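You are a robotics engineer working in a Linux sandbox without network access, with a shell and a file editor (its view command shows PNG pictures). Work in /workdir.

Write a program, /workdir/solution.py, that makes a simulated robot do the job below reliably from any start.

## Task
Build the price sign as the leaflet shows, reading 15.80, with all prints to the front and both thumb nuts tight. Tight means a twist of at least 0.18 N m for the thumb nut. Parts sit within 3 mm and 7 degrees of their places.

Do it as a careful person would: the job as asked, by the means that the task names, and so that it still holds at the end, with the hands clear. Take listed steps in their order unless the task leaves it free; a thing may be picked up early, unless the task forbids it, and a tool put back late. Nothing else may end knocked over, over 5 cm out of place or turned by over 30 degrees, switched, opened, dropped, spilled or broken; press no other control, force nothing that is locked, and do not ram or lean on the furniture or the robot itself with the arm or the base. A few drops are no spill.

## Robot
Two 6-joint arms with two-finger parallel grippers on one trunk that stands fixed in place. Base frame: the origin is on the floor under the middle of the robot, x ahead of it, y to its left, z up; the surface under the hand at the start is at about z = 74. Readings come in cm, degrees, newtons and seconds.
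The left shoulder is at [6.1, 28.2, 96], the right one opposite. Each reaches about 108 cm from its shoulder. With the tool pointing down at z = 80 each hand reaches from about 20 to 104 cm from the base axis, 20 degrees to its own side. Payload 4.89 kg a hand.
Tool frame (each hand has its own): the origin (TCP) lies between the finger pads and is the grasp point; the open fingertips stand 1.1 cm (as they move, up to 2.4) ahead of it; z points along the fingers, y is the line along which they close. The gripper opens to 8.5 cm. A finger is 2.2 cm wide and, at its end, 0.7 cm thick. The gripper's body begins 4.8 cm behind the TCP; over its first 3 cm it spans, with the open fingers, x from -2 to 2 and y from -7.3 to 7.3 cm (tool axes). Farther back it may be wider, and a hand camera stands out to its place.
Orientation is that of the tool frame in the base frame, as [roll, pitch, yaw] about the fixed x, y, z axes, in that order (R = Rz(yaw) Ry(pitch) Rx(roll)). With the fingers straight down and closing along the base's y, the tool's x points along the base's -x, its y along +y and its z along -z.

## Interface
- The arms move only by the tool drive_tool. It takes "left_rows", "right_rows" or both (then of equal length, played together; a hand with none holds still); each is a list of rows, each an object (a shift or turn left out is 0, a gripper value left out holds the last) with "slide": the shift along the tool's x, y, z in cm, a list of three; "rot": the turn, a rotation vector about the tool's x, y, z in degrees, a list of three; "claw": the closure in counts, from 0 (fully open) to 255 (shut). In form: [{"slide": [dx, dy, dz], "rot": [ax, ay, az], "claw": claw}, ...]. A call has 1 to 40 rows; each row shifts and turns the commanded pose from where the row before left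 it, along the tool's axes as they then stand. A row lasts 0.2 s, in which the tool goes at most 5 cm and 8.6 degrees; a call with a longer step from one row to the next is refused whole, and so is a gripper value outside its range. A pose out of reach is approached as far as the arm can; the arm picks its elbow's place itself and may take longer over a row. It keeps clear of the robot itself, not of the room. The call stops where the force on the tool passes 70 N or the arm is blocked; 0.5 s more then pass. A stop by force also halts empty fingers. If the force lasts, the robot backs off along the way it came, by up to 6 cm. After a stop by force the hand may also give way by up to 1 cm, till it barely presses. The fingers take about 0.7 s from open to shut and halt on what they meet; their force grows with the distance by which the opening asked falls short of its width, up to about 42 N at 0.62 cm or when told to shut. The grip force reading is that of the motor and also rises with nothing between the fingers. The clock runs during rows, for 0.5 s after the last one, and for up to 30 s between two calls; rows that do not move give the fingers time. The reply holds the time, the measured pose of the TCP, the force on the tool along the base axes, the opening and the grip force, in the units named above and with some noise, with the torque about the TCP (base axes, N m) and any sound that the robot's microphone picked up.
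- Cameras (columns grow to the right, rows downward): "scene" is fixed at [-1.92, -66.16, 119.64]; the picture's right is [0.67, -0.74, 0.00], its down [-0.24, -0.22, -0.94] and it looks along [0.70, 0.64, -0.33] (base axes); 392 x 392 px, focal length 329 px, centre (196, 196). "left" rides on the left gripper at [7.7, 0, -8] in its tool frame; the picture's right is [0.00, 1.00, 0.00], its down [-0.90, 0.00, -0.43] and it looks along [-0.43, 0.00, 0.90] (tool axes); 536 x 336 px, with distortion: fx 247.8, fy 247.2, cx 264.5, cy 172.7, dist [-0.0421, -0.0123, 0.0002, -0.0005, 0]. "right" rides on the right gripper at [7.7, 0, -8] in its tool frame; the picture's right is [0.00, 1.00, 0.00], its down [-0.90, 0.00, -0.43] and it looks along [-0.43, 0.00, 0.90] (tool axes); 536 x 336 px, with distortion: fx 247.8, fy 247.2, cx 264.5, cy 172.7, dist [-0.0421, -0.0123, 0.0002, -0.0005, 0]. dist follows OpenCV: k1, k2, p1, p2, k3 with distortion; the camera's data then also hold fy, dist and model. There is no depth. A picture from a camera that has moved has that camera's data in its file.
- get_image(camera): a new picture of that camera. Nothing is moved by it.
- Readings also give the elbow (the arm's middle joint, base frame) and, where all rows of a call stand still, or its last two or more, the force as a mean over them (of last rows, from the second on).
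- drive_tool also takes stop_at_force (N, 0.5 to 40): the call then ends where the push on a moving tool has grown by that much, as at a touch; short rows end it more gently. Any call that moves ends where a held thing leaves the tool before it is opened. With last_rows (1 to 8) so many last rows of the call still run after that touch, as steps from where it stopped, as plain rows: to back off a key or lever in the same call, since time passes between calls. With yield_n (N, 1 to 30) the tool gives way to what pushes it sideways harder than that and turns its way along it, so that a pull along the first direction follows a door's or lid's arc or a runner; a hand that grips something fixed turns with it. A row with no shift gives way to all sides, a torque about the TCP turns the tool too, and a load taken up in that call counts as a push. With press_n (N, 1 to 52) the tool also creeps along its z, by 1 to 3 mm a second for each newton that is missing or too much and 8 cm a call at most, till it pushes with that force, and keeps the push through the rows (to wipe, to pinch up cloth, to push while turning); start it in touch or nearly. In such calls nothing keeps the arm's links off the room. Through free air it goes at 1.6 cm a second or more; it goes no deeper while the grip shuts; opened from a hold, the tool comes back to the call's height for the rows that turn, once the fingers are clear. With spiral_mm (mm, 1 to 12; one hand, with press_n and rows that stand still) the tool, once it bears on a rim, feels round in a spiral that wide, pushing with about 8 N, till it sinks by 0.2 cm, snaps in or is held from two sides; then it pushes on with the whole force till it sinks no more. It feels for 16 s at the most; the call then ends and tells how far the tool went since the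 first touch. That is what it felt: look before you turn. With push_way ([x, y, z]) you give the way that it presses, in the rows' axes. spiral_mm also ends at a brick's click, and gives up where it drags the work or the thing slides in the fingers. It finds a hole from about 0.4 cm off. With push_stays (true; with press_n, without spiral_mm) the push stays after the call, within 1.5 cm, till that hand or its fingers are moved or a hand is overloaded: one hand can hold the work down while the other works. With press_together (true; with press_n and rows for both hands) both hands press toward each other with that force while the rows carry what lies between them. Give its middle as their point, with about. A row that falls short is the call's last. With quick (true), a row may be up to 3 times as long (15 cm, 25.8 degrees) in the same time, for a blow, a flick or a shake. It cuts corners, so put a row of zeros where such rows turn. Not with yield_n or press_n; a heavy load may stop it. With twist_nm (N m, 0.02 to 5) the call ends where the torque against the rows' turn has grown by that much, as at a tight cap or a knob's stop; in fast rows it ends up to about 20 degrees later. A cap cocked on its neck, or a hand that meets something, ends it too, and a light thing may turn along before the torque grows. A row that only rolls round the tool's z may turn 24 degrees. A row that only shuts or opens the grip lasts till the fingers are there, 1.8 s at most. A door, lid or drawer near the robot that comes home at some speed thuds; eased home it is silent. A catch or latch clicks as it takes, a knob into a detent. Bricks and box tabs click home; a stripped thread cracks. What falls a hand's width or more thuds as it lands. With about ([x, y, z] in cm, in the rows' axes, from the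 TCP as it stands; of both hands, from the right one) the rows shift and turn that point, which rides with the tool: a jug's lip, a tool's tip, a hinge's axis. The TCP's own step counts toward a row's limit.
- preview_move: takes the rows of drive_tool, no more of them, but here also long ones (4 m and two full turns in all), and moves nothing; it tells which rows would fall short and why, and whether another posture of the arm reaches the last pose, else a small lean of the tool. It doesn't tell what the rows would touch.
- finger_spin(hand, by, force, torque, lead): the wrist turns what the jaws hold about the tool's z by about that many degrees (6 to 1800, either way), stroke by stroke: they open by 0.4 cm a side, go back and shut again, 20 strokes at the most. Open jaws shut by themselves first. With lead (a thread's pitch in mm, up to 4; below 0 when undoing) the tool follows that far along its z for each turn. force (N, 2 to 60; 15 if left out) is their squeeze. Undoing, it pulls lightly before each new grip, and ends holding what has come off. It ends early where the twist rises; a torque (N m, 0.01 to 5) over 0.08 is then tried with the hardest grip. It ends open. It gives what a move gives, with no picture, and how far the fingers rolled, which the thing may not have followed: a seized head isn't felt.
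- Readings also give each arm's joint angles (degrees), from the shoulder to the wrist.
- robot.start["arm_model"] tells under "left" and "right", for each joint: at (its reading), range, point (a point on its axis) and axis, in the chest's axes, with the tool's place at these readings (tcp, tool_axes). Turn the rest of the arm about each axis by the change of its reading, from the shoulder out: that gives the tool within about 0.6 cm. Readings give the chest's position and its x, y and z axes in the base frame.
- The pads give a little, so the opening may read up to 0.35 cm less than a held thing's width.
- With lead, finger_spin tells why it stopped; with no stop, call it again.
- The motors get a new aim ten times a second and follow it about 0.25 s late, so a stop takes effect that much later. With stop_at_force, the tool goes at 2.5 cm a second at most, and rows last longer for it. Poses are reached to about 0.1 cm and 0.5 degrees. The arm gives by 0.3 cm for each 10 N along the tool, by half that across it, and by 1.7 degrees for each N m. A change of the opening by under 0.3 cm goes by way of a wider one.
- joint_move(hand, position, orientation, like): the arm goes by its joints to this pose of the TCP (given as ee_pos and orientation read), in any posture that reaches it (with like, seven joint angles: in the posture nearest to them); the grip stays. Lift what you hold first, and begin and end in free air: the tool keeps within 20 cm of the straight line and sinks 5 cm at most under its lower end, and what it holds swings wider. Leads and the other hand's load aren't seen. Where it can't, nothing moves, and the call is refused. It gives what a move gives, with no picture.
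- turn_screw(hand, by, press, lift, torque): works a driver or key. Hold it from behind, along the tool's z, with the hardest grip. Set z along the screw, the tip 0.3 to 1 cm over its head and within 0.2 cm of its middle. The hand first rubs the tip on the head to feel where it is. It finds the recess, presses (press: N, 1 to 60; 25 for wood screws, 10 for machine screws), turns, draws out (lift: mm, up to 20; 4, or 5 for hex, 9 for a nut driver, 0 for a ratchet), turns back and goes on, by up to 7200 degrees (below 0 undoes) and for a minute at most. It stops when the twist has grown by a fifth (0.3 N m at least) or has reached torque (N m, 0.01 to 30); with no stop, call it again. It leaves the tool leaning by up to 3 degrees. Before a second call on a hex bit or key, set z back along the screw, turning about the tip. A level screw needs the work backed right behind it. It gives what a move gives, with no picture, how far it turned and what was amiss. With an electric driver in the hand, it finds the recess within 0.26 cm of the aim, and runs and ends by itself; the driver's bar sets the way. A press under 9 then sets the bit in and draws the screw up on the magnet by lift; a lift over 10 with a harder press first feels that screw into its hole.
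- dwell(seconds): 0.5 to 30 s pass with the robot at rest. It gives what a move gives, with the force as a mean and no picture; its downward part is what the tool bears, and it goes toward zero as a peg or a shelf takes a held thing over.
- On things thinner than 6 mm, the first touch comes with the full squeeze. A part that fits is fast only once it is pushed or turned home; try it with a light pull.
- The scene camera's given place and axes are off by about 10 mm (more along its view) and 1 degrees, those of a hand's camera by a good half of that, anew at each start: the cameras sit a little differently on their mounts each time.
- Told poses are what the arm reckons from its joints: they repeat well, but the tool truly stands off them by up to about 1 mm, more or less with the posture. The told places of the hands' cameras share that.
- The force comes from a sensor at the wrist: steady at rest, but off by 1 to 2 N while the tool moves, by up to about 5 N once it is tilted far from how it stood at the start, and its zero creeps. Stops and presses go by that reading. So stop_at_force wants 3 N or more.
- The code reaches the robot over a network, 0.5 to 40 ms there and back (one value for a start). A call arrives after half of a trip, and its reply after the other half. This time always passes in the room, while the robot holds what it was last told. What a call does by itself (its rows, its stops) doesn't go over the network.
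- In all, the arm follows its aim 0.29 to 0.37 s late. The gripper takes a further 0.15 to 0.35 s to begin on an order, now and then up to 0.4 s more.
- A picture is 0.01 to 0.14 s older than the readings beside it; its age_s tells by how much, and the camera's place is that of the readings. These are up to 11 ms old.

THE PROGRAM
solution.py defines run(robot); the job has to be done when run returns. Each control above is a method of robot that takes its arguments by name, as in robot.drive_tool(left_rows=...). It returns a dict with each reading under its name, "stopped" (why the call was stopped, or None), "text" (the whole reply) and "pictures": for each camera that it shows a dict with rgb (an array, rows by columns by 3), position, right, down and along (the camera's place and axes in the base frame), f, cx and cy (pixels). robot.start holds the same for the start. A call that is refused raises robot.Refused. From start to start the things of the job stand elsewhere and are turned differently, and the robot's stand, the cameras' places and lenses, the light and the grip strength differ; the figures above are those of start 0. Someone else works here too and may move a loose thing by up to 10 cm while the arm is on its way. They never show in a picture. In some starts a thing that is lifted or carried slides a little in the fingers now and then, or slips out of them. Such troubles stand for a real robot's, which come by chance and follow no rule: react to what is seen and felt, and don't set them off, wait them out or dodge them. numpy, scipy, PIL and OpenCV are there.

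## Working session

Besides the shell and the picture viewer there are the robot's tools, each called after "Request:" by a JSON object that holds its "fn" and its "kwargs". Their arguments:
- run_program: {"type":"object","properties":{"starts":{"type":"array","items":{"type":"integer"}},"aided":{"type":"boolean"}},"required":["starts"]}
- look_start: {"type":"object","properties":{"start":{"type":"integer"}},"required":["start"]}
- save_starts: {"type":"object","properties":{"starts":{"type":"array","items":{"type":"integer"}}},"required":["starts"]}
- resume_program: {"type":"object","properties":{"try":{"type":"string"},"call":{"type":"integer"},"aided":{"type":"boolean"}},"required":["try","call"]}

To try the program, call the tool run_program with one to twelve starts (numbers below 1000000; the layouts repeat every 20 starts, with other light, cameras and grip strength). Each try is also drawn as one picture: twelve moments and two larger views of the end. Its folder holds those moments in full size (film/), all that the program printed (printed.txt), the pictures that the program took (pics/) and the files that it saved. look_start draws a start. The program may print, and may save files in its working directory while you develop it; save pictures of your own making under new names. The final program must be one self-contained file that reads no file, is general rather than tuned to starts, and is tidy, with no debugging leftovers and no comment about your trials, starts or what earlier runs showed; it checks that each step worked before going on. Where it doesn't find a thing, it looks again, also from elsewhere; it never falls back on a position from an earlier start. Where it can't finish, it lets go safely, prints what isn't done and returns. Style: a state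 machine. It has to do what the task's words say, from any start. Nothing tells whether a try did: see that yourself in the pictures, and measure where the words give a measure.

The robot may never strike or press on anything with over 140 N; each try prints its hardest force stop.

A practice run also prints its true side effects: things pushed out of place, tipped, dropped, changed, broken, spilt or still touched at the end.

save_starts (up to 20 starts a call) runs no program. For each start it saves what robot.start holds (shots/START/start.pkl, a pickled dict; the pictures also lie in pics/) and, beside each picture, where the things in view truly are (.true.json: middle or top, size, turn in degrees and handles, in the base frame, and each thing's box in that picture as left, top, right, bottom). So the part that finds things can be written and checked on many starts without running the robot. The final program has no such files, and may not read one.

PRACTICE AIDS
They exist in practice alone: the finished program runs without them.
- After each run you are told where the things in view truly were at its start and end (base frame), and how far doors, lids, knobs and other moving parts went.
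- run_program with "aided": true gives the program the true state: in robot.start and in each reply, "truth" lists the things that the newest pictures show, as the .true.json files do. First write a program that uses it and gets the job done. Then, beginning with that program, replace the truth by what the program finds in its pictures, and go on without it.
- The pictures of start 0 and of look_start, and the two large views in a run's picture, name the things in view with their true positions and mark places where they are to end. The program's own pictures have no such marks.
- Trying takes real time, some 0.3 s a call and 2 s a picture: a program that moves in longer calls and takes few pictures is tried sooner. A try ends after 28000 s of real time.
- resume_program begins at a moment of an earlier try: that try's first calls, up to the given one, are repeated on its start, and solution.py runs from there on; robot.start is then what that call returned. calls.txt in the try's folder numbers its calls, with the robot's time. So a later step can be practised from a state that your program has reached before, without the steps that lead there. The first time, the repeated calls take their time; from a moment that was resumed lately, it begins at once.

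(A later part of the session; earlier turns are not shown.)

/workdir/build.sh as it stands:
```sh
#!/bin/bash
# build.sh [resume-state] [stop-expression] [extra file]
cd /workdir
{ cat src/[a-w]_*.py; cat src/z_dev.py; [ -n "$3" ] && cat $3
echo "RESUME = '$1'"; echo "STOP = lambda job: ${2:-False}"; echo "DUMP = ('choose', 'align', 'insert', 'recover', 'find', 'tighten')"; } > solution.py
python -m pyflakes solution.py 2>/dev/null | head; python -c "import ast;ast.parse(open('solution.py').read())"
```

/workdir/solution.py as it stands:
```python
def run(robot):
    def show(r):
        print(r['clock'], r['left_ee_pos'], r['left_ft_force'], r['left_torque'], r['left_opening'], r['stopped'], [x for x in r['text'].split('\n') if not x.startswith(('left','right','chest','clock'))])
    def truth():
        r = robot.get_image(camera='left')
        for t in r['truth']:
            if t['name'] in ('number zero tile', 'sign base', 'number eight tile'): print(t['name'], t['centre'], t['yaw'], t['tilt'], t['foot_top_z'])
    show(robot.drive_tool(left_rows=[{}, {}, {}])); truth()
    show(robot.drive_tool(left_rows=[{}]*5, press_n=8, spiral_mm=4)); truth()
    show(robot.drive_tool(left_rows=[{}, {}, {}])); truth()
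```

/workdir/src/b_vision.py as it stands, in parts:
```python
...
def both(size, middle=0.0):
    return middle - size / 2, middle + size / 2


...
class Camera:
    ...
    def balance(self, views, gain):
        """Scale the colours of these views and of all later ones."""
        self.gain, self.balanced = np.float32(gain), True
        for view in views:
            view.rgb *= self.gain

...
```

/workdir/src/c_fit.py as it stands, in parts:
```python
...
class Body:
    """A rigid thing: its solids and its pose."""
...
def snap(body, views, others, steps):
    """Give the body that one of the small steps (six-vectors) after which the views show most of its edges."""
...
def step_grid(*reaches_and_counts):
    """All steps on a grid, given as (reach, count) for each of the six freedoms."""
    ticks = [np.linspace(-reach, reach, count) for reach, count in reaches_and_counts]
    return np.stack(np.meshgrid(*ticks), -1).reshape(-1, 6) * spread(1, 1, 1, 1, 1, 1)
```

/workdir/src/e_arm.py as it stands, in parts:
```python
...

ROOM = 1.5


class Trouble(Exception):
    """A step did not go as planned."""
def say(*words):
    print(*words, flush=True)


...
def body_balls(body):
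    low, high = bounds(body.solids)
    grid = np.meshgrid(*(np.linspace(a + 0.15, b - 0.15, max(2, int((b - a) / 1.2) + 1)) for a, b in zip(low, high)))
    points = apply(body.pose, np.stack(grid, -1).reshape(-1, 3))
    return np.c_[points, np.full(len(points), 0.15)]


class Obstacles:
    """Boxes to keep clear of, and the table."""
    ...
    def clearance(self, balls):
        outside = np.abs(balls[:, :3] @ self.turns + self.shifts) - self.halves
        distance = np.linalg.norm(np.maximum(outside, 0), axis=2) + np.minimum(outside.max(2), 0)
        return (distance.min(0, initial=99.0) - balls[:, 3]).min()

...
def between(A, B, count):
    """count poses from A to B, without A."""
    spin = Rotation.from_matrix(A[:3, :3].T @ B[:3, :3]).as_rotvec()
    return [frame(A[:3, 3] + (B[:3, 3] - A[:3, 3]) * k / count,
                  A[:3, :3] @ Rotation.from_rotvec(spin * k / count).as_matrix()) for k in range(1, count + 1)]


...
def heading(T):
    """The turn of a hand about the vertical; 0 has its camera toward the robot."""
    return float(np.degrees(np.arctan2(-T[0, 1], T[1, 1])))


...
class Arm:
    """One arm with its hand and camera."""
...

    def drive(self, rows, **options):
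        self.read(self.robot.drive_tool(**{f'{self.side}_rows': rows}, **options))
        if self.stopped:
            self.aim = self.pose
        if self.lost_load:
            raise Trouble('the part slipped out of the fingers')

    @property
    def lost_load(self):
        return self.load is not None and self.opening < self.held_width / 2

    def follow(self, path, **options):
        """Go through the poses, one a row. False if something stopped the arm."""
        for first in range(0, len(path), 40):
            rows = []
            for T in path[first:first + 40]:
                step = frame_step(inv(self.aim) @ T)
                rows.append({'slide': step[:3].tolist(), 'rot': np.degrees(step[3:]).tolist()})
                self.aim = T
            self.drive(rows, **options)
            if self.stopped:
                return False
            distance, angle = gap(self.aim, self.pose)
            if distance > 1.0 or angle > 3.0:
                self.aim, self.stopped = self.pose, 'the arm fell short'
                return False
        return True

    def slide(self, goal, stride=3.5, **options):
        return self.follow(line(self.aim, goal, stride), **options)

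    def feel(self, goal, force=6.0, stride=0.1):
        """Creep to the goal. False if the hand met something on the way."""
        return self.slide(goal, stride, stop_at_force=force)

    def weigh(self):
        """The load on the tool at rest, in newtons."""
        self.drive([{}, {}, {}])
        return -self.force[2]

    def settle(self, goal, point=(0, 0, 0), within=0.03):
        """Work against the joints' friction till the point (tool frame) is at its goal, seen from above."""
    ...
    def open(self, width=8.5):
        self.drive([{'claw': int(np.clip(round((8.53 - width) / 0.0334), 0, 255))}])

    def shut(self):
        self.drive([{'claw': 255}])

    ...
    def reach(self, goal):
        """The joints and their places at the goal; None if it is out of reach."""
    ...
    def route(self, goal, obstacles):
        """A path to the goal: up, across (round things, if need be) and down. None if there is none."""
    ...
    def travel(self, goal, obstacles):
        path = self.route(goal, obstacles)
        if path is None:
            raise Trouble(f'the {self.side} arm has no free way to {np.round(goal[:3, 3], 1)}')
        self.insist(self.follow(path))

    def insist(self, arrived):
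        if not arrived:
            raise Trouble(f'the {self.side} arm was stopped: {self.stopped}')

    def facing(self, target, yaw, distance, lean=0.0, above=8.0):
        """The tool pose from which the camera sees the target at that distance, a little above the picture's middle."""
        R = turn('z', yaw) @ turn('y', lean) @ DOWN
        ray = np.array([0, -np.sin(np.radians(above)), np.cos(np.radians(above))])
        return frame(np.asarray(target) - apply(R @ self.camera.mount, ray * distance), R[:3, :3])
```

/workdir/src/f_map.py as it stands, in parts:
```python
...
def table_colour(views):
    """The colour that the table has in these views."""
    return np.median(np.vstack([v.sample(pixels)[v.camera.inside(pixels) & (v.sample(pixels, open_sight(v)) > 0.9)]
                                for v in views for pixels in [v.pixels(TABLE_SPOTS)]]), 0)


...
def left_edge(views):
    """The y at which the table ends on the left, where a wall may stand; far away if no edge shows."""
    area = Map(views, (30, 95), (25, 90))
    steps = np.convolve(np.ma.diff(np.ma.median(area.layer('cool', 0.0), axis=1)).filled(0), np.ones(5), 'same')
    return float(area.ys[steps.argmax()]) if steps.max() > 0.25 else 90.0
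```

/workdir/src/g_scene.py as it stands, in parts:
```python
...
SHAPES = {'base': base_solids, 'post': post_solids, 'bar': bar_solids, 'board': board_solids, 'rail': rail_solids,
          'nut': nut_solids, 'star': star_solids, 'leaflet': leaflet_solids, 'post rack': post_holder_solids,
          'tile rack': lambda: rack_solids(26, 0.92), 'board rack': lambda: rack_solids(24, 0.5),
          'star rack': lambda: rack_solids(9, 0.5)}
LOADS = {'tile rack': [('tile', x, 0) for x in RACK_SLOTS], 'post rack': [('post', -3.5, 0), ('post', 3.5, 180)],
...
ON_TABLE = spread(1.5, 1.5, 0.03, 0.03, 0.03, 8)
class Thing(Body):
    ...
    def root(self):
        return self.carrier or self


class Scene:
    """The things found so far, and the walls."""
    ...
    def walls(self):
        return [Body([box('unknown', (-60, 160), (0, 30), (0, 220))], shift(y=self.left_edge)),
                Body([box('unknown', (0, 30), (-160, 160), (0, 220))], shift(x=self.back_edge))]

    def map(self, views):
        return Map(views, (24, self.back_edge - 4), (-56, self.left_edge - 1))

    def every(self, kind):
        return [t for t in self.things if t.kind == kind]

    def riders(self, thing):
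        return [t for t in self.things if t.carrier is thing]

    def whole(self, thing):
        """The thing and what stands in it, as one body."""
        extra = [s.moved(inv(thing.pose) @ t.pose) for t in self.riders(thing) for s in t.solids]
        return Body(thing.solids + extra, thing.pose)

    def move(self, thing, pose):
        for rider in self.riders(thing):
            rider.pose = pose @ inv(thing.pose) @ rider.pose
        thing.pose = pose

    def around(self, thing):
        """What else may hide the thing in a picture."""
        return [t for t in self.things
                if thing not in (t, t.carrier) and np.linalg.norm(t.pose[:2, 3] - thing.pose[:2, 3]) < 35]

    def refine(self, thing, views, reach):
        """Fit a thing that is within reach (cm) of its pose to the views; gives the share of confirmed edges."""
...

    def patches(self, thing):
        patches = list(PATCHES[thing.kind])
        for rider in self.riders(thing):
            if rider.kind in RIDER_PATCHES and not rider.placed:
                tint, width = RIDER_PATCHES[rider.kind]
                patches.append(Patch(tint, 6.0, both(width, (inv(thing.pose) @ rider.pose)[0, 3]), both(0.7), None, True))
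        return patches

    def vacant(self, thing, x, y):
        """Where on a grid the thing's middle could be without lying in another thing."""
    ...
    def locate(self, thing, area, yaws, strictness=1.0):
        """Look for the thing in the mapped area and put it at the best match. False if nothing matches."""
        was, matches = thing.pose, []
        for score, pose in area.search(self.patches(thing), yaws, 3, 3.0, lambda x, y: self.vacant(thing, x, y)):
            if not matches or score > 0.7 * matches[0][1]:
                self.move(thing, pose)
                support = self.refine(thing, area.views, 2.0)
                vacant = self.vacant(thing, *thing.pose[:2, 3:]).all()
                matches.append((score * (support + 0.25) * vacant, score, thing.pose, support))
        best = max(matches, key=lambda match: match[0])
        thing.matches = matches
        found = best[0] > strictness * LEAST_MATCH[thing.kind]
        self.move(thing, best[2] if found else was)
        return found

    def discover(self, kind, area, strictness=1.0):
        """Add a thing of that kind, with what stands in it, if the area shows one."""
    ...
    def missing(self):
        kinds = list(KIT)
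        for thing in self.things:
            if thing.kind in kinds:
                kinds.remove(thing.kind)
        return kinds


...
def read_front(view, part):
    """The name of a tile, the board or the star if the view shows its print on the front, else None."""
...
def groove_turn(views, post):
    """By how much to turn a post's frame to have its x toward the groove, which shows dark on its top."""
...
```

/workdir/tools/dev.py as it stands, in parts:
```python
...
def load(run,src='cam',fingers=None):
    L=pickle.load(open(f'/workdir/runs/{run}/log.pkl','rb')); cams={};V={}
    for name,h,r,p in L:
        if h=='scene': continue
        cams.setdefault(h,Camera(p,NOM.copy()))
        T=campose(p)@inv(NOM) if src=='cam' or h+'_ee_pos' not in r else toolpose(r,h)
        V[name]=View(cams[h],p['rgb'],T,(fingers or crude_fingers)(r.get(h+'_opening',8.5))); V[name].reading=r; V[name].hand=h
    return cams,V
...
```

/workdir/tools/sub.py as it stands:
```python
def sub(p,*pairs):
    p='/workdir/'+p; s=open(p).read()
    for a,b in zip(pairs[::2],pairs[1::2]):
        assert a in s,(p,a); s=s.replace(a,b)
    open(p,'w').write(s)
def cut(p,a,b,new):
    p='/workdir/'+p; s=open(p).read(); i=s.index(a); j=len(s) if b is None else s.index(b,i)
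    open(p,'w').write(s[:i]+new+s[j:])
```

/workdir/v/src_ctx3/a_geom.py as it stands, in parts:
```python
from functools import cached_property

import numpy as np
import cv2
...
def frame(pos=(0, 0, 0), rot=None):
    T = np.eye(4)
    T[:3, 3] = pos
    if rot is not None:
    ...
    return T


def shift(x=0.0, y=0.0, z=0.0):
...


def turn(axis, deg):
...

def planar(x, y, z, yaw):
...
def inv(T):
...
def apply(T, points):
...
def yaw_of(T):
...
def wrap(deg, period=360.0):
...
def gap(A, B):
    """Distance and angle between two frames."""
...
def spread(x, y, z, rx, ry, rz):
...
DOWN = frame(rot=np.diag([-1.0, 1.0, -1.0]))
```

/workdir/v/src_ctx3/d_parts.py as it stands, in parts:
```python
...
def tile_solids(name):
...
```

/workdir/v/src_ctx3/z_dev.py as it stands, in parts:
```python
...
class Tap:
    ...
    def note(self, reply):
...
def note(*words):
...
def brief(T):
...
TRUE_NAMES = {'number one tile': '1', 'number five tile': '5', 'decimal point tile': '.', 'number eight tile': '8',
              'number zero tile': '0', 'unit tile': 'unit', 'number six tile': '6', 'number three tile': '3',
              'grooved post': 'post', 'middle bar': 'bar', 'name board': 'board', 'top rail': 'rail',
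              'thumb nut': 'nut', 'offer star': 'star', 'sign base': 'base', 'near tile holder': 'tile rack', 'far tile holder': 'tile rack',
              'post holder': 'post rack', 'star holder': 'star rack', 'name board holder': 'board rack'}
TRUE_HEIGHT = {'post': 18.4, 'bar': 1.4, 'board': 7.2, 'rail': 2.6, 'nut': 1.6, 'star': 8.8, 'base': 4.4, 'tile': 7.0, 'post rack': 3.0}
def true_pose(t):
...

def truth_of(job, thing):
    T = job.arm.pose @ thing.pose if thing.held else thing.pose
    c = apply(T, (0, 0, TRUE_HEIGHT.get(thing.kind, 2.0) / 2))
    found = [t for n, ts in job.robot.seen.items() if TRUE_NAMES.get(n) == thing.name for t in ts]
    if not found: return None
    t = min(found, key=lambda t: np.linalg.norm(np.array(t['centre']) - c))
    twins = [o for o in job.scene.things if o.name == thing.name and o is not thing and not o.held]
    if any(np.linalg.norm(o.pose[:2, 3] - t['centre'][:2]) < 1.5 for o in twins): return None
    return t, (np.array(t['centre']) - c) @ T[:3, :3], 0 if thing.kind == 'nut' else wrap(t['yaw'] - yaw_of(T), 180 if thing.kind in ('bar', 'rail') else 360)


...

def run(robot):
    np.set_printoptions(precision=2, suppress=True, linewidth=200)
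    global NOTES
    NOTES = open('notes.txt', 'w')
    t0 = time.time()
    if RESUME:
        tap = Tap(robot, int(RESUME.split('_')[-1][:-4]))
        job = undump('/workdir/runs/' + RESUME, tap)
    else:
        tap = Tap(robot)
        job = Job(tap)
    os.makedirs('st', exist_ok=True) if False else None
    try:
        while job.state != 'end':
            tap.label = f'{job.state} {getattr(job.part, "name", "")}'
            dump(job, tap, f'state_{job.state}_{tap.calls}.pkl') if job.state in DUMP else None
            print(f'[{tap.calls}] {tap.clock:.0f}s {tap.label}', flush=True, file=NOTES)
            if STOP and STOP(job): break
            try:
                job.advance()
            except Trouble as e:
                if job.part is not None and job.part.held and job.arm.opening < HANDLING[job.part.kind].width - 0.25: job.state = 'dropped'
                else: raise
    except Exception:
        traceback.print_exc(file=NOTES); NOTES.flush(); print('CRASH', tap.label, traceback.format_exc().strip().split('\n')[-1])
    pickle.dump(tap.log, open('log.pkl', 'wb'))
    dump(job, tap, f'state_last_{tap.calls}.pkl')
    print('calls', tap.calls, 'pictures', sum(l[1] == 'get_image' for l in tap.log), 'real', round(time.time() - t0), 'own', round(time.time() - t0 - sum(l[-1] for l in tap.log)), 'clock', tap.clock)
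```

View /workdir/v/leaf.png

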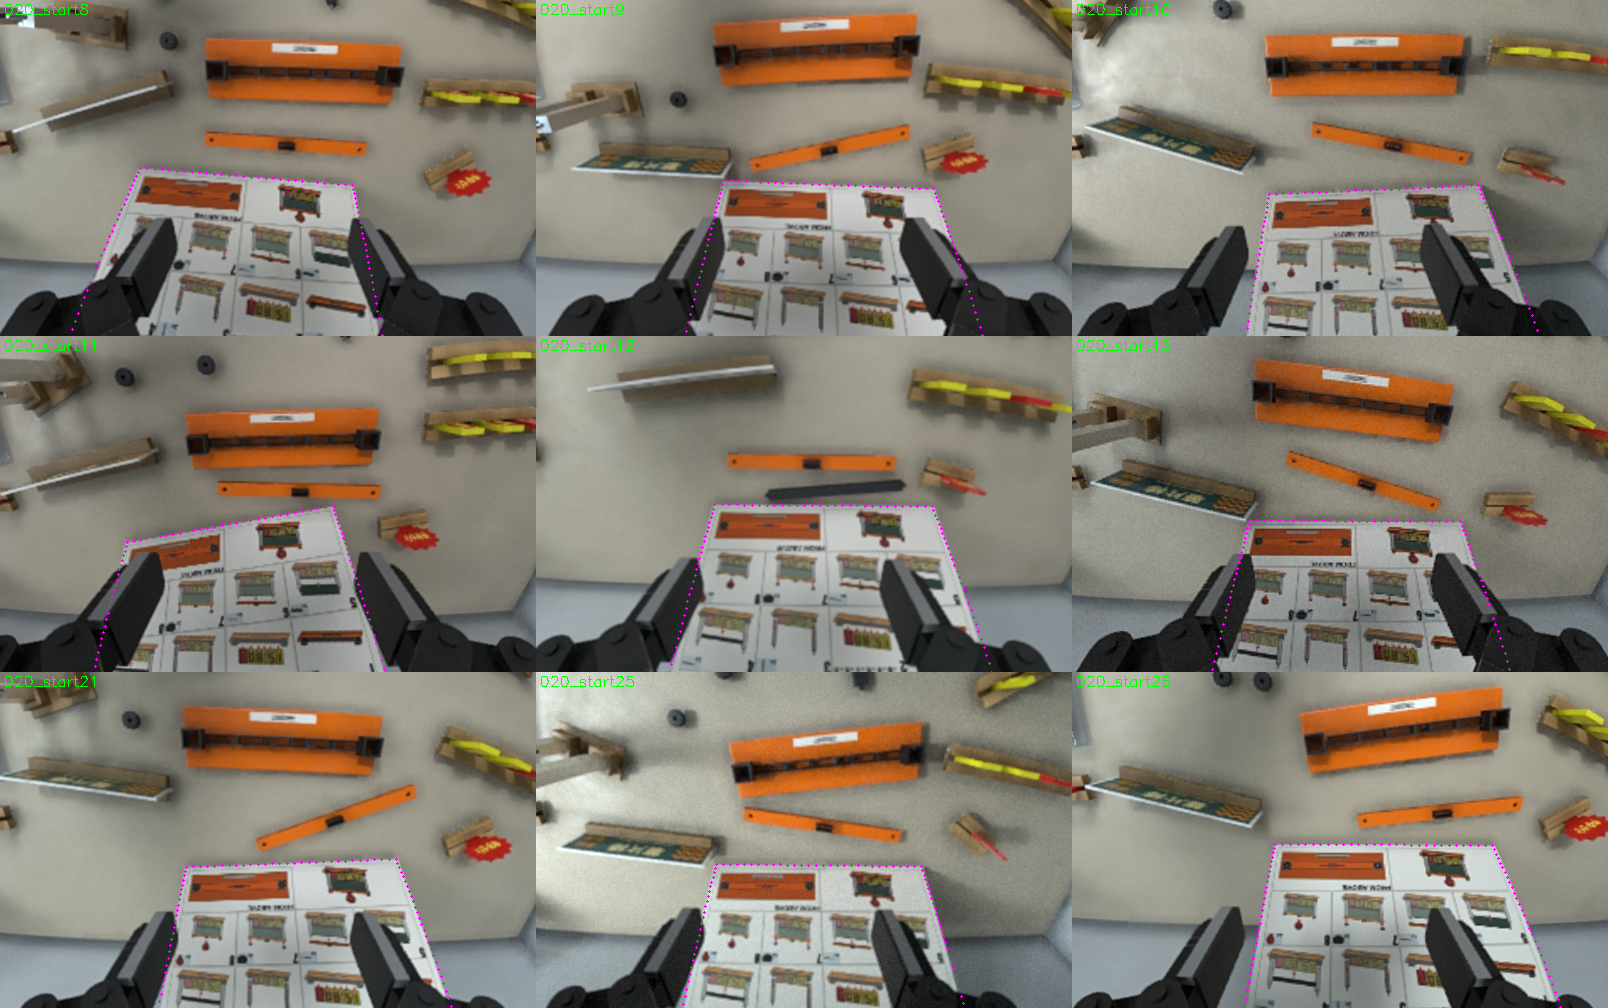

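```bash
cd /workdir; cat > src/m_job.py <<'EOF'


# ---------------------------------------------------------------- the job

class Handling:
    """How a kind of part is handled. grip: height of the grasp point over its foot; width: its size between
    the fingers; seat: height of its place over the table. Over that place, it is carried to hover, first meets
    the sign at entry, and has gone in once it is below slack."""

    def __init__(self, grip, width, seat, hover, entry, slack):
        self.grip, self.width, self.seat, self.hover, self.entry, self.slack = grip, width, seat, hover, entry, slack


HANDLING = {'tile': Handling(7.0, 0.8, PLATE, 9.0, 1.2, 0.6), 'post': Handling(14.5, 2.0, PLATE, 9.0, 2.8, 1.2),
            'bar': Handling(2.6, 1.8, 8.8, 13.2, 8.8, 1.5), 'board': Handling(7.2, 0.4, 10.2, 11.8, 7.4, 1.5),
            'rail': Handling(2.55, 2.4, 17.6, 4.6, 2.4, 0.7), 'nut': Handling(2.7, 2.56, 18.8, 3.6, 1.2, 0.85),
            'star': Handling(8.0, 0.4, 18.8, 3.6, 1.4, 0.65)}
STEPS = [(name, x) for name, x in POCKETS.items()] + \
        [('post', -POST_X), ('post', POST_X), ('bar', 0), ('board', 0), ('rail', 0),
         ('nut', -POST_X), ('nut', POST_X), ('star', 0)]
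HOMES = {'left': planar(31, 38, 112, 0) @ DOWN, 'right': planar(33, -48, 112, 0) @ DOWN}
SURVEY = {'left': ((43, 29, 12), (72, 29, 0), (56, 6, 12)), 'right': ((43, -33, 12), (72, -31, 0), (71, -6, 0))}
NUDGES = ((0, 0), (0, 0.14), (0, -0.14), (0.17, 0), (-0.17, 0))
POSE_DOUBT = spread(0.03, 0.03, 0.03, 0.06, 0.06, 0.06)
MOUNT_DOUBT = spread(0.6, 0.6, 0.6, 1.5, 1.5, 1.5)
MOST_SETBACKS = 7
NUT_TWIST = 0.26


class Grip:
    """A way to hold a part: the arm, the tool's pose in the part's frame, and the turn of the part in its seat."""

    def __init__(self, arm, flip, lean, height, seat_yaw):
        self.arm, self.seat_yaw, self.key = arm, seat_yaw, (arm.side, flip, lean, seat_yaw)
        self.hold = planar(0, 0, height, flip) @ turn('y', lean) @ DOWN
        self.room, self.score = -99.0, -99.0


class Job:
    """A state machine: each state is a method that returns the name of the next."""

    def __init__(self, robot):
        self.robot, self.scene = robot, Scene()
        self.arms = {side: Arm(robot, side) for side in ('left', 'right')}
        self.state, self.arm = 'survey', self.arms['right']
        self.floor = TABLE_HEIGHT + 26
        self.base, self.calibrated, self.overview, self.rounds = None, False, [], 0
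        self.unread, self.lost, self.resume = [], None, None
        self.step, self.setbacks, self.failed_grips = 0, 0, []
        self.part, self.grip, self.side_view = None, None, None

    def advance(self):
        try:
            self.state = getattr(self, self.state)()
        except (Trouble, self.robot.Refused) as trouble:
            self.state = self.setback(trouble)

    def setback(self, trouble):
        """The state in which to go on after something went wrong."""
        self.count(trouble)
        if self.state == 'give_up':
            return 'end'
        if self.setbacks > MOST_SETBACKS:
            return 'give_up'
        if self.arm.lost_load:
            return 'recover'
        if self.arm.load is not None:
            return 'put_back'
        return 'withdraw' if self.part else 'read' if self.unread else 'survey'

    def count(self, trouble):
        say(f'{self.state}: {trouble}')
        note('SETBACK', self.state, trouble)
        self.setbacks += 1

    # ------------------------------------------------------------ helpers

    @property
    def how(self):
        return HANDLING[self.part.kind]

    def obstacles(self, arm, *skip):
        idle = [Body([box('unknown', (-5, 10.5), both(16), (-40, 2.5))], home)
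                for side, home in HOMES.items() if side != arm.side]
        return Obstacles([t for t in self.scene.things if t not in skip] + self.scene.walls() + idle, self.floor)

    def use(self, arm):
        """Send the other arm home and go on with this one."""
        other = self.arm
        if other is not arm and gap(other.pose, HOMES[other.side])[0] > 3:
            other.travel(HOMES[other.side], self.obstacles(other))
        self.arm = arm

    def peek(self, target, yaw, distances, leans, turns=(0,)):
        """A picture of the target from the first viewpoint that the arm can get to; None if there is none."""
        arm, obstacles = self.arm, self.obstacles(self.arm)
        inward = -np.sign(HOMES[arm.side][1, 3])
        choices = [(i + 1.5 * j + abs(more) / 15 + aside / 5, distance, lean, more, aside)
                   for i, distance in enumerate(distances) for j, lean in enumerate(leans)
                   for more in turns for aside in (0, 5, 10)]
        for _, distance, lean, more, aside in sorted(choices):
            path = arm.route(shift(y=inward * aside) @ arm.facing(target, yaw + more, distance, lean), obstacles)
            if path is not None:
                arm.follow(path)
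                arm.insist(arm.stopped in (None, FELL_SHORT))
                return arm.look()
        return None

    def study(self, *viewpoints):
        view = self.peek(*viewpoints)
        if view is None:
            raise Trouble(f'the {self.arm.side} arm has no free way to a viewpoint')
        return view

    def look_over(self):
        """Pictures of the whole table from both hands; each round takes them from elsewhere."""
        back, yaw = ((0, 0), (5, 20), (3, -20))[self.rounds % 3]
        self.rounds, self.overview = self.rounds + 1, []
        for side, spots in SURVEY.items():
            self.use(self.arms[side])
            arm, views = self.arm, []
            for x, y, lean in spots:
                path = arm.route(planar(x - back, y, 109, yaw) @ turn('y', lean) @ DOWN, self.obstacles(arm))
                if path is not None:
                    arm.follow(path)
                    arm.insist(arm.stopped in (None, FELL_SHORT))
                views.append(arm.look())
            if not arm.camera.balanced:
                arm.camera.balance(views, PALETTE[TABLE] / table_colour(views))
            self.overview += views

    def seek(self, thing, then):
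        self.count(f'the {thing.name} is not where it was')
        self.lost, self.resume = thing, then
        return 'search' if self.setbacks <= MOST_SETBACKS else 'give_up'

    def seat(self, yaw):
        return self.base.pose @ planar(STEPS[self.step][1], 0, self.how.seat, yaw)

    def over(self, place, height, dx=0.0, dy=0.0):
        """The tool's pose that has the held part at that height over a place."""
        return shift(z=height) @ place @ shift(dx, dy) @ inv(self.arm.load.pose)

    def grips(self, arm):
        """The ways for the arm to hold the part, best first."""
        part, how, options = self.part, self.how, []
        obstacles = self.obstacles(arm, part)
        seat_yaws = {'post': (180 * (STEPS[self.step][1] > 0),), 'bar': (0, 180), 'rail': (0, 180), 'nut': (0, 180)}

        def ease(T, rise, wanted):
            there = arm.reach(T)
            if there is None or arm.reach(shift(z=rise) @ T) is None:
                return -99.0, -99.0
            joints = there[0]
            room = arm.room([T], obstacles, joints, opening=how.width + 1.4)[0]
            return room, min(room, wanted) - 0.002 * abs(joints[5]) - 0.01 * max(0, 60 - joints[2])

        flips = (180, 0, 90, 270, 45, 135, 225, 315) if part.kind == 'nut' else (180, 0)
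        leans = (0,) if part.kind in ('bar', 'rail', 'nut') else (0, -8, 8, -15, 15, -22, 22)
        for flip, lean, yaw in product(flips, leans, seat_yaws.get(part.kind, (0,))):
            grip = Grip(arm, flip, lean, how.grip, yaw - flip * (part.kind == 'nut'))
            (here, first), (there, second) = (ease(part.pose @ grip.hold, 8, 1.8),
                                              ease(self.seat(grip.seat_yaw) @ grip.hold, how.hover + 2, 1.0))
            grip.room = min(here, there)
            grip.score = first + second - 0.03 * abs(lean) - 1.5 * self.failed_grips.count(grip.key)
            options.append(grip)
        return sorted(options, key=lambda grip: -grip.score)

    # ------------------------------------------------------------ states: getting to know the table

    def survey(self):
        scene = self.scene
        self.look_over()
        scene.left_edge = left_edge(self.overview)
        if self.calibrated:
            return 'inventory'
        scene.things = []
        for kind in ('base', 'leaflet'):
            scene.discover(kind, scene.map(self.overview), 0.8)
        if not scene.every('base'):
            raise Trouble('the base was not found')
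        self.base = scene.every('base')[0]
        Fit(self.overview, {self.base: ON_TABLE}, mount=MOUNT_DOUBT / 2)
        scene.discover('post rack', scene.map(self.overview), 0.8)
        note('edge', scene.left_edge, *[f'{t.kind[:5]} {max(m[0] for m in t.matches):.2f}' for t in scene.things if not t.carrier])
        return 'calibrate'

    def calibrate(self):
        """Learn how each camera sits on its hand, from close pictures of the base."""
        scene, base, views = self.scene, self.base, []
        self.floor = TABLE_HEIGHT + (10 if scene.every('post rack') and scene.every('leaflet') else 20)
        for arm in sorted(self.arms.values(), key=lambda arm: arm is not self.arm):
            self.use(arm)
            for yaw, lean in ((-80, 15), (0, -12), (0, 25), (80, 15)):
                views.append(self.peek(apply(base.pose, (0, 0, 2)), yaw, (24, 28, 32, 37), (lean, lean - 10)))
        views = [v for v in views if v is not None]
        mounts = [arm.camera.mount for arm in self.arms.values()]
        Fit(views, {base: ON_TABLE}, scene.around(base), mount=MOUNT_DOUBT, reaches=(16, 10, 6, 3), spacing=7)
        fit = Fit(views, {base: spread(1, 1, 0.1, 0.05, 0.05, 2)}, scene.around(base), mount=MOUNT_DOUBT,
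                  slip=POSE_DOUBT, reaches=(3, 2))
        note('base', brief(base.pose), *[fit.support(base, v) for v in views])
        good = [v.camera for v in views if fit.support(base, v) > 0.6]
        if any(good.count(arm.camera) < 3 for arm in self.arms.values()):
            for arm, mount in zip(self.arms.values(), mounts):
                arm.camera.mount = mount
            raise Trouble('the close pictures of the base do not agree')
        self.calibrated = True
        return 'inventory'

    def inventory(self):
        scene = self.scene
        scene.things, strictness = [self.base], max(0.7, 1 - 0.1 * self.setbacks)
        scene.discover('leaflet', scene.map(self.overview))
        area = scene.map(self.overview)
        for kind in scene.missing():
            scene.discover(kind, area, strictness)
        note('found', scene.missing(), *[f'{t.kind[:5]} {max(m[0] for m in t.matches):.2f}' for t in scene.things[1:] if not t.carrier])
        check(self, 'inventory')
        if set(scene.missing()) - ({'leaflet'} if self.setbacks > 1 else set()):
            raise Trouble('not found: ' + ', '.join(scene.missing()))
        self.floor = TABLE_HEIGHT
        self.unread = [t for kind in ('tile rack', 'star rack', 'board rack') for t in scene.every(kind)]
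        return 'read'

    def read(self):
        """Read the prints in one rack, which also tells which side is the front."""
        scene, rack = self.scene, self.unread[0]
        self.use(self.arms['left' if rack.pose[1, 3] > 0 else 'right'])
        yaw = yaw_of(rack.pose) + 90 + (0, 12, -12)[self.setbacks % 3]
        view = self.study(apply(rack.pose, (0, 0, 4)), yaw, (24, 28), (-22, -12, 0), (0, 15, -15, 30, -30))
        support = scene.refine(rack, [view], 1.6)
        if support < 0.5:
            return self.seek(rack, 'read')
        parts = scene.riders(rack)
        names = [read_front(view, part) for part in parts]
        note('read', rack.kind, support, names, [p.errors for p in parts])
        if not any(names):
            scene.move(rack, rack.pose @ turn('z', 180))
        if not all(names):
            raise Trouble(f'the prints in the {rack.name} were not read')
        for part, name in zip(parts, names):
            part.label(name)
        self.unread.pop(0)
        absent = {name for name, _ in STEPS} - {t.name for t in scene.things}
        if absent and not self.unread:
            self.unread = scene.every('tile rack')
            raise Trouble('no tile reads ' + ', '.join(sorted(absent)))
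        if self.unread:
            return 'read'
        self.setbacks = 0
        return 'choose'

    def search(self):
        """Find a thing that has been moved: from above its old place, else from all over the table."""
        scene, thing = self.scene, self.lost
        x, y = thing.pose[:2, 3]
        yaws = (0,) if thing.kind == 'nut' else yaw_of(thing.pose) + np.arange(-75, 76, 3)
        views = [self.peek((x + dx, y, TABLE_HEIGHT), yaw, (38, 43, 34, 49), (lean, lean - 12), (0, 20, -20))
                 for dx, yaw, lean in ((-3, -15, 0), (3, 15, 15))]
        views = [v for v in views if v is not None]
        found = bool(views) and scene.locate(thing, Map(views, (x - 32, x + 32), (y - 32, y + 32)), yaws)
        note('search', thing.kind, found, [(round(m[0], 2), brief(m[2])[[0, 1, 5]]) for m in thing.matches], error(self, thing))
        if not found and self.arm.load is None:
            self.look_over()
            found = scene.locate(thing, scene.map(self.overview), yaws, 0.85)
        if not found:
            raise Trouble(f'the {thing.name} was not found')
        return self.resume

    # ------------------------------------------------------------ states: one part after the other

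    def choose(self):
        if self.step == len(STEPS):
            return 'finish'
        name, x = STEPS[self.step]
        if self.part is None:
            spot = apply(self.base.pose, (x, 0, 0))
            waiting = [t for t in self.scene.things if t.name == name and not t.placed]
            self.part = min(waiting, key=lambda t: np.linalg.norm(t.pose[:3, 3] - spot))

        def fitness(arm):
            across = max(0.0, -np.sign(HOMES[arm.side][1, 3]) * self.part.pose[1, 3])
            return self.grips(arm)[0].score - 0.04 * across + 0.1 * (arm is self.arm)

        self.use(max(self.arms.values(), key=fitness))
        return 'find'

    def find(self):
        """Look at the part from the side."""
        part = self.part
        yaw = 0 if part.root.kind == 'nut' else wrap(yaw_of(part.root.pose) + 90, 180)
        self.side_view = self.study(apply(part.pose, (0, 0, 0.6 * part.height)), yaw, (20, 24, 28, 34), (0, -10),
                                    (0, 25, -25, 50, -50))
        support = self.scene.refine(part.root, [self.side_view], 1.2)
        note('found', self.arm.side, support, error(self, part))
        return 'approach' if support > 0.4 else self.seek(part.root, 'choose')

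    def approach(self):
        """Bring the open fingers over the part, and measure it from there."""
        scene, part, arm, how = self.scene, self.part, self.arm, self.how
        arm.open(how.width + 2.4)
        rise = part.height - how.grip + (7.5 if part.kind in ('bar', 'rail') else 4.0)
        for self.grip in self.grips(arm)[:6]:
            path = arm.route(shift(z=rise) @ part.pose @ self.grip.hold, self.obstacles(arm))
            if path is not None and self.grip.room > 0.1:
                break
            self.failed_grips.append(self.grip.key)
        else:
            raise Trouble(f'the {arm.side} hand has no free way to the {part.name}')
        arm.insist(arm.follow(path))
        view = arm.look()
        check(self, 'above')
        body, views = scene.whole(part.root), [self.side_view, view]
        fit = Fit(views, {body: spread(1, 1, 0.05, 0.1, 0.1, 3)}, scene.around(part.root), slip=POSE_DOUBT,
                  reaches=(5, 3, 2.5))
        supports = [fit.support(body, v) for v in views]
        if min(supports) < 0.3:
            note('above', *supports)
            return self.seek(part.root, 'choose')
        told = view.tool @ inv(view.slip) @ inv(view.tool) @ body.pose
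        scene.move(part.root, planar(*told[:3, 3], yaw_of(told)))
        note('above', self.grip.key, self.grip.room, *supports, error(self, part))
        angle = groove_turn(views, part) if part.kind == 'post' else 0
        if angle:
            part.pose = part.pose @ turn('z', angle)
            raise Trouble('the groove of the post faces another way')
        return 'grasp'

    def grasp(self):
        part, arm, how = self.part, self.arm, self.how
        goal = planar(*part.pose[:3, 3], yaw_of(part.pose)) @ self.grip.hold
        arm.open(how.width + 1.4)
        arm.insist(arm.slide(shift(z=1.5) @ goal, 1.0, stop_at_force=8) and arm.feel(goal, 8, 0.3))
        arm.settle(goal, within=0.08)
        arm.shut()
        if not how.width - 0.3 < arm.opening < how.width + 0.3:
            raise Trouble(f'the fingers did not close on the {part.name}')
        note('gripped', arm.opening, arm.squeeze, arm.force)
        part.home = part.home or (part.carrier, inv(part.root.pose) @ part.pose if part.carrier else part.pose)
        self.scene.things.remove(part)
        arm.load = Body(part.solids, frame((inv(arm.pose) @ part.pose)[:3, 3] * (1, 0, 1), self.grip.hold[:3, :3].T))
        arm.held_width = how.width
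        depth = how.entry + 1.5 if part.carrier is self.base else 4.0 if part.kind == 'post' else 3.0
        arm.insist(arm.slide(shift(z=depth) @ arm.aim, 0.5, stop_at_force=12))
        note('lifted', arm.weigh(), arm.opening)
        look(self, 'lifted')
        return 'carry'

    def carry(self):
        arm = self.arm
        arm.travel(self.over(self.seat(self.grip.seat_yaw), self.how.hover), self.obstacles(arm))
        was = self.base.pose
        support = self.scene.refine(self.base, [arm.look()], 0.8)
        check(self, 'carried')
        note('base', support, error(self, self.base))
        if support < 0.3:
            self.scene.move(self.base, was)
            return self.seek(self.base, 'carry')
        return 'insert'

    def insert(self):
        """Feel the part down into its place; if it catches, try a little to each side."""
        part, arm, how = self.part, self.arm, self.how
        seat, foot = self.seat(self.grip.seat_yaw), arm.load.pose[:3, 3]
        for dx, dy in NUDGES[:3 if part.kind in ('bar', 'board') else None]:
            start = self.over(seat, how.entry + 1.0, dx, dy)
            arm.insist(arm.slide(start, 1.0, stop_at_force=6))
            arm.settle(start, foot, 0.05)
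            arm.feel(shift(z=-how.entry - 1.4) @ arm.aim)
            height = apply(arm.pose, foot)[2] - seat[2, 3]
            note('stopped', dx, dy, str(arm.stopped)[:20], arm.force, arm.torque, brief(inv(seat) @ arm.pose @ arm.load.pose))
            look(self, 'inserted')
            if height < how.slack:
                self.let_go(seat, self.base)
                return 'tighten' if part.kind == 'nut' else 'verify'
        raise Trouble(f'the {part.name} does not go in')

    def let_go(self, pose, carrier):
        """Open the fingers; all but a nut on its stud are left behind."""
        part, arm, how = self.part, self.arm, self.how
        part.pose, part.carrier, arm.load = pose, carrier, None
        self.scene.things.append(part)
        if part.kind != 'nut' or carrier is not self.base:
            arm.open(how.width + 1.4)
            arm.insist(arm.slide(shift(z=part.height - how.grip + 5.0) @ arm.aim, 1.5))

    def tighten(self):
        """Spin the nut down, then make sure by a slow turn that it holds the twist."""
        arm = self.arm
        for _ in range(7):
            arm.read(self.robot.finger_spin(hand=arm.side, by=1800, force=15, torque=0.35, lead=1.0))
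            arm.aim = arm.pose
            note('spin', arm.text.split('\n')[-3:], brief(arm.pose))
            if arm.stopped:
                arm.shut()
                before = heading(arm.pose)
                arm.follow(between(arm.aim, arm.aim @ turn('z', 30), 30), twist_nm=NUT_TWIST)
                tight = 'torque grew' in (arm.stopped or '')
                note('check', arm.opening, str(arm.stopped)[:150], before - heading(arm.pose))
                arm.open(self.how.width + 1.4)
                if tight:
                    arm.insist(arm.slide(shift(z=4.0) @ arm.aim, 1.5))
                    return 'verify'
        raise Trouble('the nut does not get tight')

    def verify(self):
        """Measure from the side how the part sits in the sign."""
        scene, part = self.scene, self.part
        seat, yaw = self.seat(self.grip.seat_yaw), wrap(yaw_of(self.base.pose) + 90, 180)
        view = self.study(apply(seat, (0, 0, 0.5 * part.height)), yaw, (24, 28, 33), (-22, -10), (0, 20, -20, 40, -40))
        check(self, 'verify')
        support, miss = scene.measure(part, view)
        note('verify', support, brief(miss), error(self, part))
        if support > 0.3 and np.abs(miss[:3, 3]).max() < 0.35 and gap(miss, np.eye(4))[1] < 6:
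            part.placed, self.part = True, None
            self.step, self.setbacks, self.failed_grips = self.step + 1, 0, []
            return 'choose'
        note('VERIFY FAILED')
        part.placed, self.part = True, None
        self.step, self.setbacks, self.failed_grips = self.step + 1, 0, []
        return 'choose'

    # ------------------------------------------------------------ states: putting things right

    def withdraw(self):
        """Open the empty fingers and rise, to begin the step anew."""
        arm = self.arm
        if self.grip is not None:
            self.failed_grips.append(self.grip.key)
        arm.open(max(arm.opening, self.how.width + 1.4))
        arm.slide(shift(z=np.clip(TABLE_HEIGHT + 32 - arm.aim[2, 3], 0, 7)) @ arm.aim, 1.0, stop_at_force=15)
        return 'choose'

    def put_back(self):
        """Set the part down, so that it can be measured and taken afresh."""
        scene, part, arm = self.scene, self.part, self.arm
        carrier, place = part.home
        self.failed_grips.append(self.grip.key) if self.setbacks > 2 else None
        arm.slide(shift(z=np.clip(TABLE_HEIGHT + 40 - arm.aim[2, 3], 0, 3)) @ arm.aim, 0.5, stop_at_force=15)
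        if part.kind == 'post':
            carrier, place = None, scene.free_place(part, arm.pose @ arm.load.pose)
        hover = 9.0 if part.kind == 'tile' else 4.0
        arm.travel(self.over(place if carrier is None else carrier.pose @ place, hover), self.obstacles(arm))
        if carrier is not None:
            was = carrier.pose
            if scene.refine(carrier, [arm.look()], 0.6) < 0.3 or gap(was, carrier.pose)[0] < 0.5:
                scene.move(carrier, was)
            place = carrier.pose @ place
        start = self.over(place, 2.4)
        arm.insist(arm.slide(start, 1.0, stop_at_force=6))
        arm.settle(start, arm.load.pose[:3, 3], 0.05)
        arm.feel(shift(z=-2.7) @ arm.aim, 5.0)
        note('put back', brief(inv(place) @ arm.pose @ arm.load.pose))
        self.let_go(place, carrier)
        return 'choose'

    def recover(self):
        arm, part = self.arm, self.part
        part.pose, arm.load = arm.pose @ arm.load.pose, None
        self.scene.things.append(part)
        arm.open(self.how.width + 2.4)
        arm.slide(shift(z=8) @ arm.aim, 1.0, stop_at_force=15)
        return dev_recover(self)

    def give_up(self):
        if self.arm.lost_load:
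            self.arm.load = None
        if self.arm.load is not None:
            self.put_back()
        elif self.part is not None:
            self.withdraw()
        return 'finish'

    def finish(self):
        self.state = 'give_up'
        for arm in sorted(self.arms.values(), key=lambda arm: arm is not self.arm):
            if gap(arm.pose, HOMES[arm.side])[0] > 3:
                arm.travel(HOMES[arm.side], self.obstacles(arm))
        return 'end'
EOF
python - <<'EOF'
exec(open('/workdir/tools/sub.py').read())
sub('src/a_geom.py','from functools import cached_property\n','from functools import cached_property\nfrom itertools import product\n')
sub('src/e_arm.py',"ROOM = 1.5\n","ROOM = 1.5\nFELL_SHORT = 'it fell short'\n","self.pose, 'the arm fell short'","self.pose, FELL_SHORT")
sub('src/g_scene.py',
'''    @property
    def height(self):''','''    def label(self, name):
        if self.kind == 'tile':
            self.name, self.solids = name, tile_solids(name)

    @property
    def height(self):''',
'''        for score, pose in area.search(self.patches(thing), yaws, 3, 3.0, lambda x, y: self.vacant(thing, x, y)):''',
'''        count = 7 if thing.kind == 'leaflet' else 3
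        for score, pose in area.search(self.patches(thing), yaws, count, 3.0, lambda x, y: self.vacant(thing, x, y)):''',
'''    def patches(self, thing):''','''    def measure(self, part, view):
        """How a part sits in the sign: the share of its edges that the view confirms, and its pose in its seat."""
        base = part.carrier
        sign, was = self.whole(base), part.pose
        Fit([view], {sign: spread(0.2, 0.2, 0.1, 0.2, 0.2, 0.5)}, self.around(base), reaches=(4, 2.5))
        seat = sign.pose @ inv(base.pose) @ was
        others = [Body(t.solids, sign.pose @ inv(base.pose) @ t.pose) if t.root is base else t for t in self.around(part)]
        body, still = Body(part.solids, seat @ shift(z=0.5)), (0, 1)
        snap(body, [view], others, step_grid((0.4, 9), still, (0.8, 17), still, still, still))
        fit = Fit([view], {body: spread(0.5, 0.08, 0.5, 1, 2, 1)}, others, reaches=(3, 2))
        return fit.support(body), inv(seat) @ body.pose

    def free_place(self, part, near):
        """A pose on the table with room all round the part, as close as may be to the given one."""
        others = Obstacles(self.things + self.walls(), TABLE_HEIGHT)
        places = [planar(x, y, TABLE_HEIGHT, yaw_of(near)) for x in range(34, 76, 3) for y in range(-36, 37, 3)]

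        def merit(place):
            room = others.clearance(body_balls(Body(part.solids, place)))
            return min(room, 11.0) - 0.05 * np.linalg.norm(place[:2, 3] - near[:2, 3])

        return max(places, key=merit)

    def patches(self, thing):''')
cut('src/z_dev.py','def truth_of(job, thing):','def run(robot):','''def where(job, thing):
    return job.arm.pose @ job.arm.load.pose if thing not in job.scene.things and job.arm.load is not None else thing.pose


def truth_of(job, thing):
    T = where(job, thing)
    c = apply(T, (0, 0, TRUE_HEIGHT.get(thing.kind, 2.0) / 2))
    found = [t for n, ts in job.robot.seen.items() if TRUE_NAMES.get(n) == thing.name for t in ts]
    if not found: return None
    t = min(found, key=lambda t: np.linalg.norm(np.array(t['centre']) - c))
    twins = [o for o in job.scene.things if o.name == thing.name and o is not thing]
    if any(np.linalg.norm(o.pose[:2, 3] - t['centre'][:2]) < 1.5 for o in twins): return None
    return t, (np.array(t['centre']) - c) @ T[:3, :3], 0 if thing.kind == 'nut' else wrap(t['yaw'] - yaw_of(T), 180 if thing.kind in ('bar', 'rail') or 'rack' in thing.kind else 360)


def error(job, thing):
    r = truth_of(job, thing)
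    return 'err ?' if r is None else f'err {r[1][0]:.2f} {r[1][1]:.2f} {r[1][2]:.2f} yaw {r[2]:.1f} tilt {r[0]["tilt"]}'


def look(job, where):
    if job.robot.seen and LOOK:
        job.arm.look(); check(job, where)


LOOK = True


def check(job, where):
    """compare all with the truth"""
    held = job.part if job.arm.load is not None else None
    for thing in job.scene.things + ([held] if held else []):
        r = truth_of(job, thing)
        if r is None: continue
        t, d, dy = r
        odd = np.linalg.norm(d) > (0.24 if thing is held else 0.35 if thing.placed else 0.7) or abs(dy) > 4 or t['tilt'] > (1 if thing is held else 4)
        key = np.round(d * 3).tolist() if thing is held else t['centre']
        if odd and getattr(thing, 'told', None) != key:
            thing.told = key
            line = f'EVENT {job.robot.calls} {job.robot.label} {where}: {thing.name} {"held" if thing is held else ""} {error(job, thing)} {t["foot_top_z"]} open {job.arm.opening}'
            note(line); print(line)


def dev_recover(job):
    arm, part = job.arm, job.part
    arm.look()
    t = truth_of(job, part)
    line = f'DROP {part.name} from {brief(part.pose)} to {t and t[0]["centre"]} yaw {t and t[0]["yaw"]} tilt {t and t[0]["tilt"]} {t and t[0]["foot_top_z"]}'
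    note(line); print(line)
    if t is None: return 'finish'
    t = t[0]
    if t['tilt'] > 6 or t['foot_top_z'][0] > 75:
        return 'finish'
    part.pose, part.carrier = true_pose(t), part.home[0] if t['foot_top_z'][0] > 74.5 else None
    return 'choose'


''')
sub('src/z_dev.py','''            try:
                job.advance()
            except Trouble as e:
                if job.part is not None and job.part.held and job.arm.opening < HANDLING[job.part.kind].width - 0.25: job.state = 'dropped'
                else: raise
''','''            job.advance()
''',"    os.makedirs('st', exist_ok=True) if False else None\n",'',
"    print('calls',","    print('step', job.step, 'calls',")
sub('build.sh',"DUMP = ('choose', 'align', 'insert', 'recover', 'find', 'tighten')","DUMP = ('choose', 'carry', 'insert', 'recover', 'verify', 'tighten', 'put_back', 'search', 'inventory', 'grasp')")
EOF
./build.sh; python -m pyflakes solution.py
```

```text
python3.13: No module named pyflakes
```

```bash
cd /workdir; cat > tools/lint.py <<'EOF'
import ast,sys,builtins,symtable,re
src=open(sys.argv[1]).read(); top=symtable.symtable(src,'s','exec')
defined={s.get_name() for s in top.get_symbols() if s.is_assigned() or s.is_imported() or s.is_namespace()}
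used=set()
def walk(t):
    for s in t.get_symbols():
        if s.is_referenced() and (s.is_global() or t is top):
            used.add(s.get_name())
            if s.get_name() not in defined and not hasattr(builtins,s.get_name()): print('undefined',s.get_name(),'in',t.get_name())
        if t.get_type()=='function' and s.is_local() and not s.is_referenced() and not s.is_parameter() and s.get_name()!='_' and not any(s.get_name() in [x.get_name() for x in c.get_symbols()] for c in t.get_children()): print('unused local',s.get_name(),'in',t.get_name())
    for c in t.get_children(): walk(c)
walk(top)
if len(sys.argv)>2:
    print('unused globals',sorted(defined-used-{'run'}))
    attrs={n.attr for n in ast.walk(ast.parse(src)) if isinstance(n,ast.Attribute) and isinstance(n.ctx,ast.Load)}
    print('unused attrs',sorted({n.attr for n in ast.walk(ast.parse(src)) if isinstance(n,ast.Attribute) and isinstance(n.ctx,ast.Store)}-attrs))
    print('unused methods',[f.name for c in ast.parse(src).body if isinstance(c,ast.ClassDef) for f in c.body if isinstance(f,ast.FunctionDef) and f.name not in attrs and not f.name.startswith('__') and f"'{f.name}'" not in src])
    print('long lines',[k+1 for k,l in enumerate(src.split('\n')) if len(l)>120])
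EOF
sed -i 's#python -m pyflakes solution.py 2>/dev/null | head;#python tools/lint.py solution.py;#' build.sh
python - <<'EOF'
exec(open('/workdir/tools/sub.py').read())
sub('src/m_job.py',
'''        view = self.study(apply(seat, (0, 0, 0.5 * part.height)), yaw, (24, 28, 33), (-22, -10), (0, 20, -20, 40, -40))
''','''        view = self.peek(apply(seat, (0, 0, 0.5 * part.height)), yaw, (24, 28, 33), (-22, -10), (0, 20, -20, 40, -40))
        view = view or self.arm.look()
''',
'''            if arm.stopped:
                arm.shut()
''','''            if arm.stopped or calls > 1:
                arm.shut()
''','for _ in range(7):\n            arm.read','for calls in range(7):\n            arm.read')
EOF
./build.sh
```

```text
unused local camera in slopes
unused local T in snap
unused local signs in bounds
unused local spin in between
unused local elbow in balls
unused local fit in calibrate
unused local name in choose
unused local fit in approach
```

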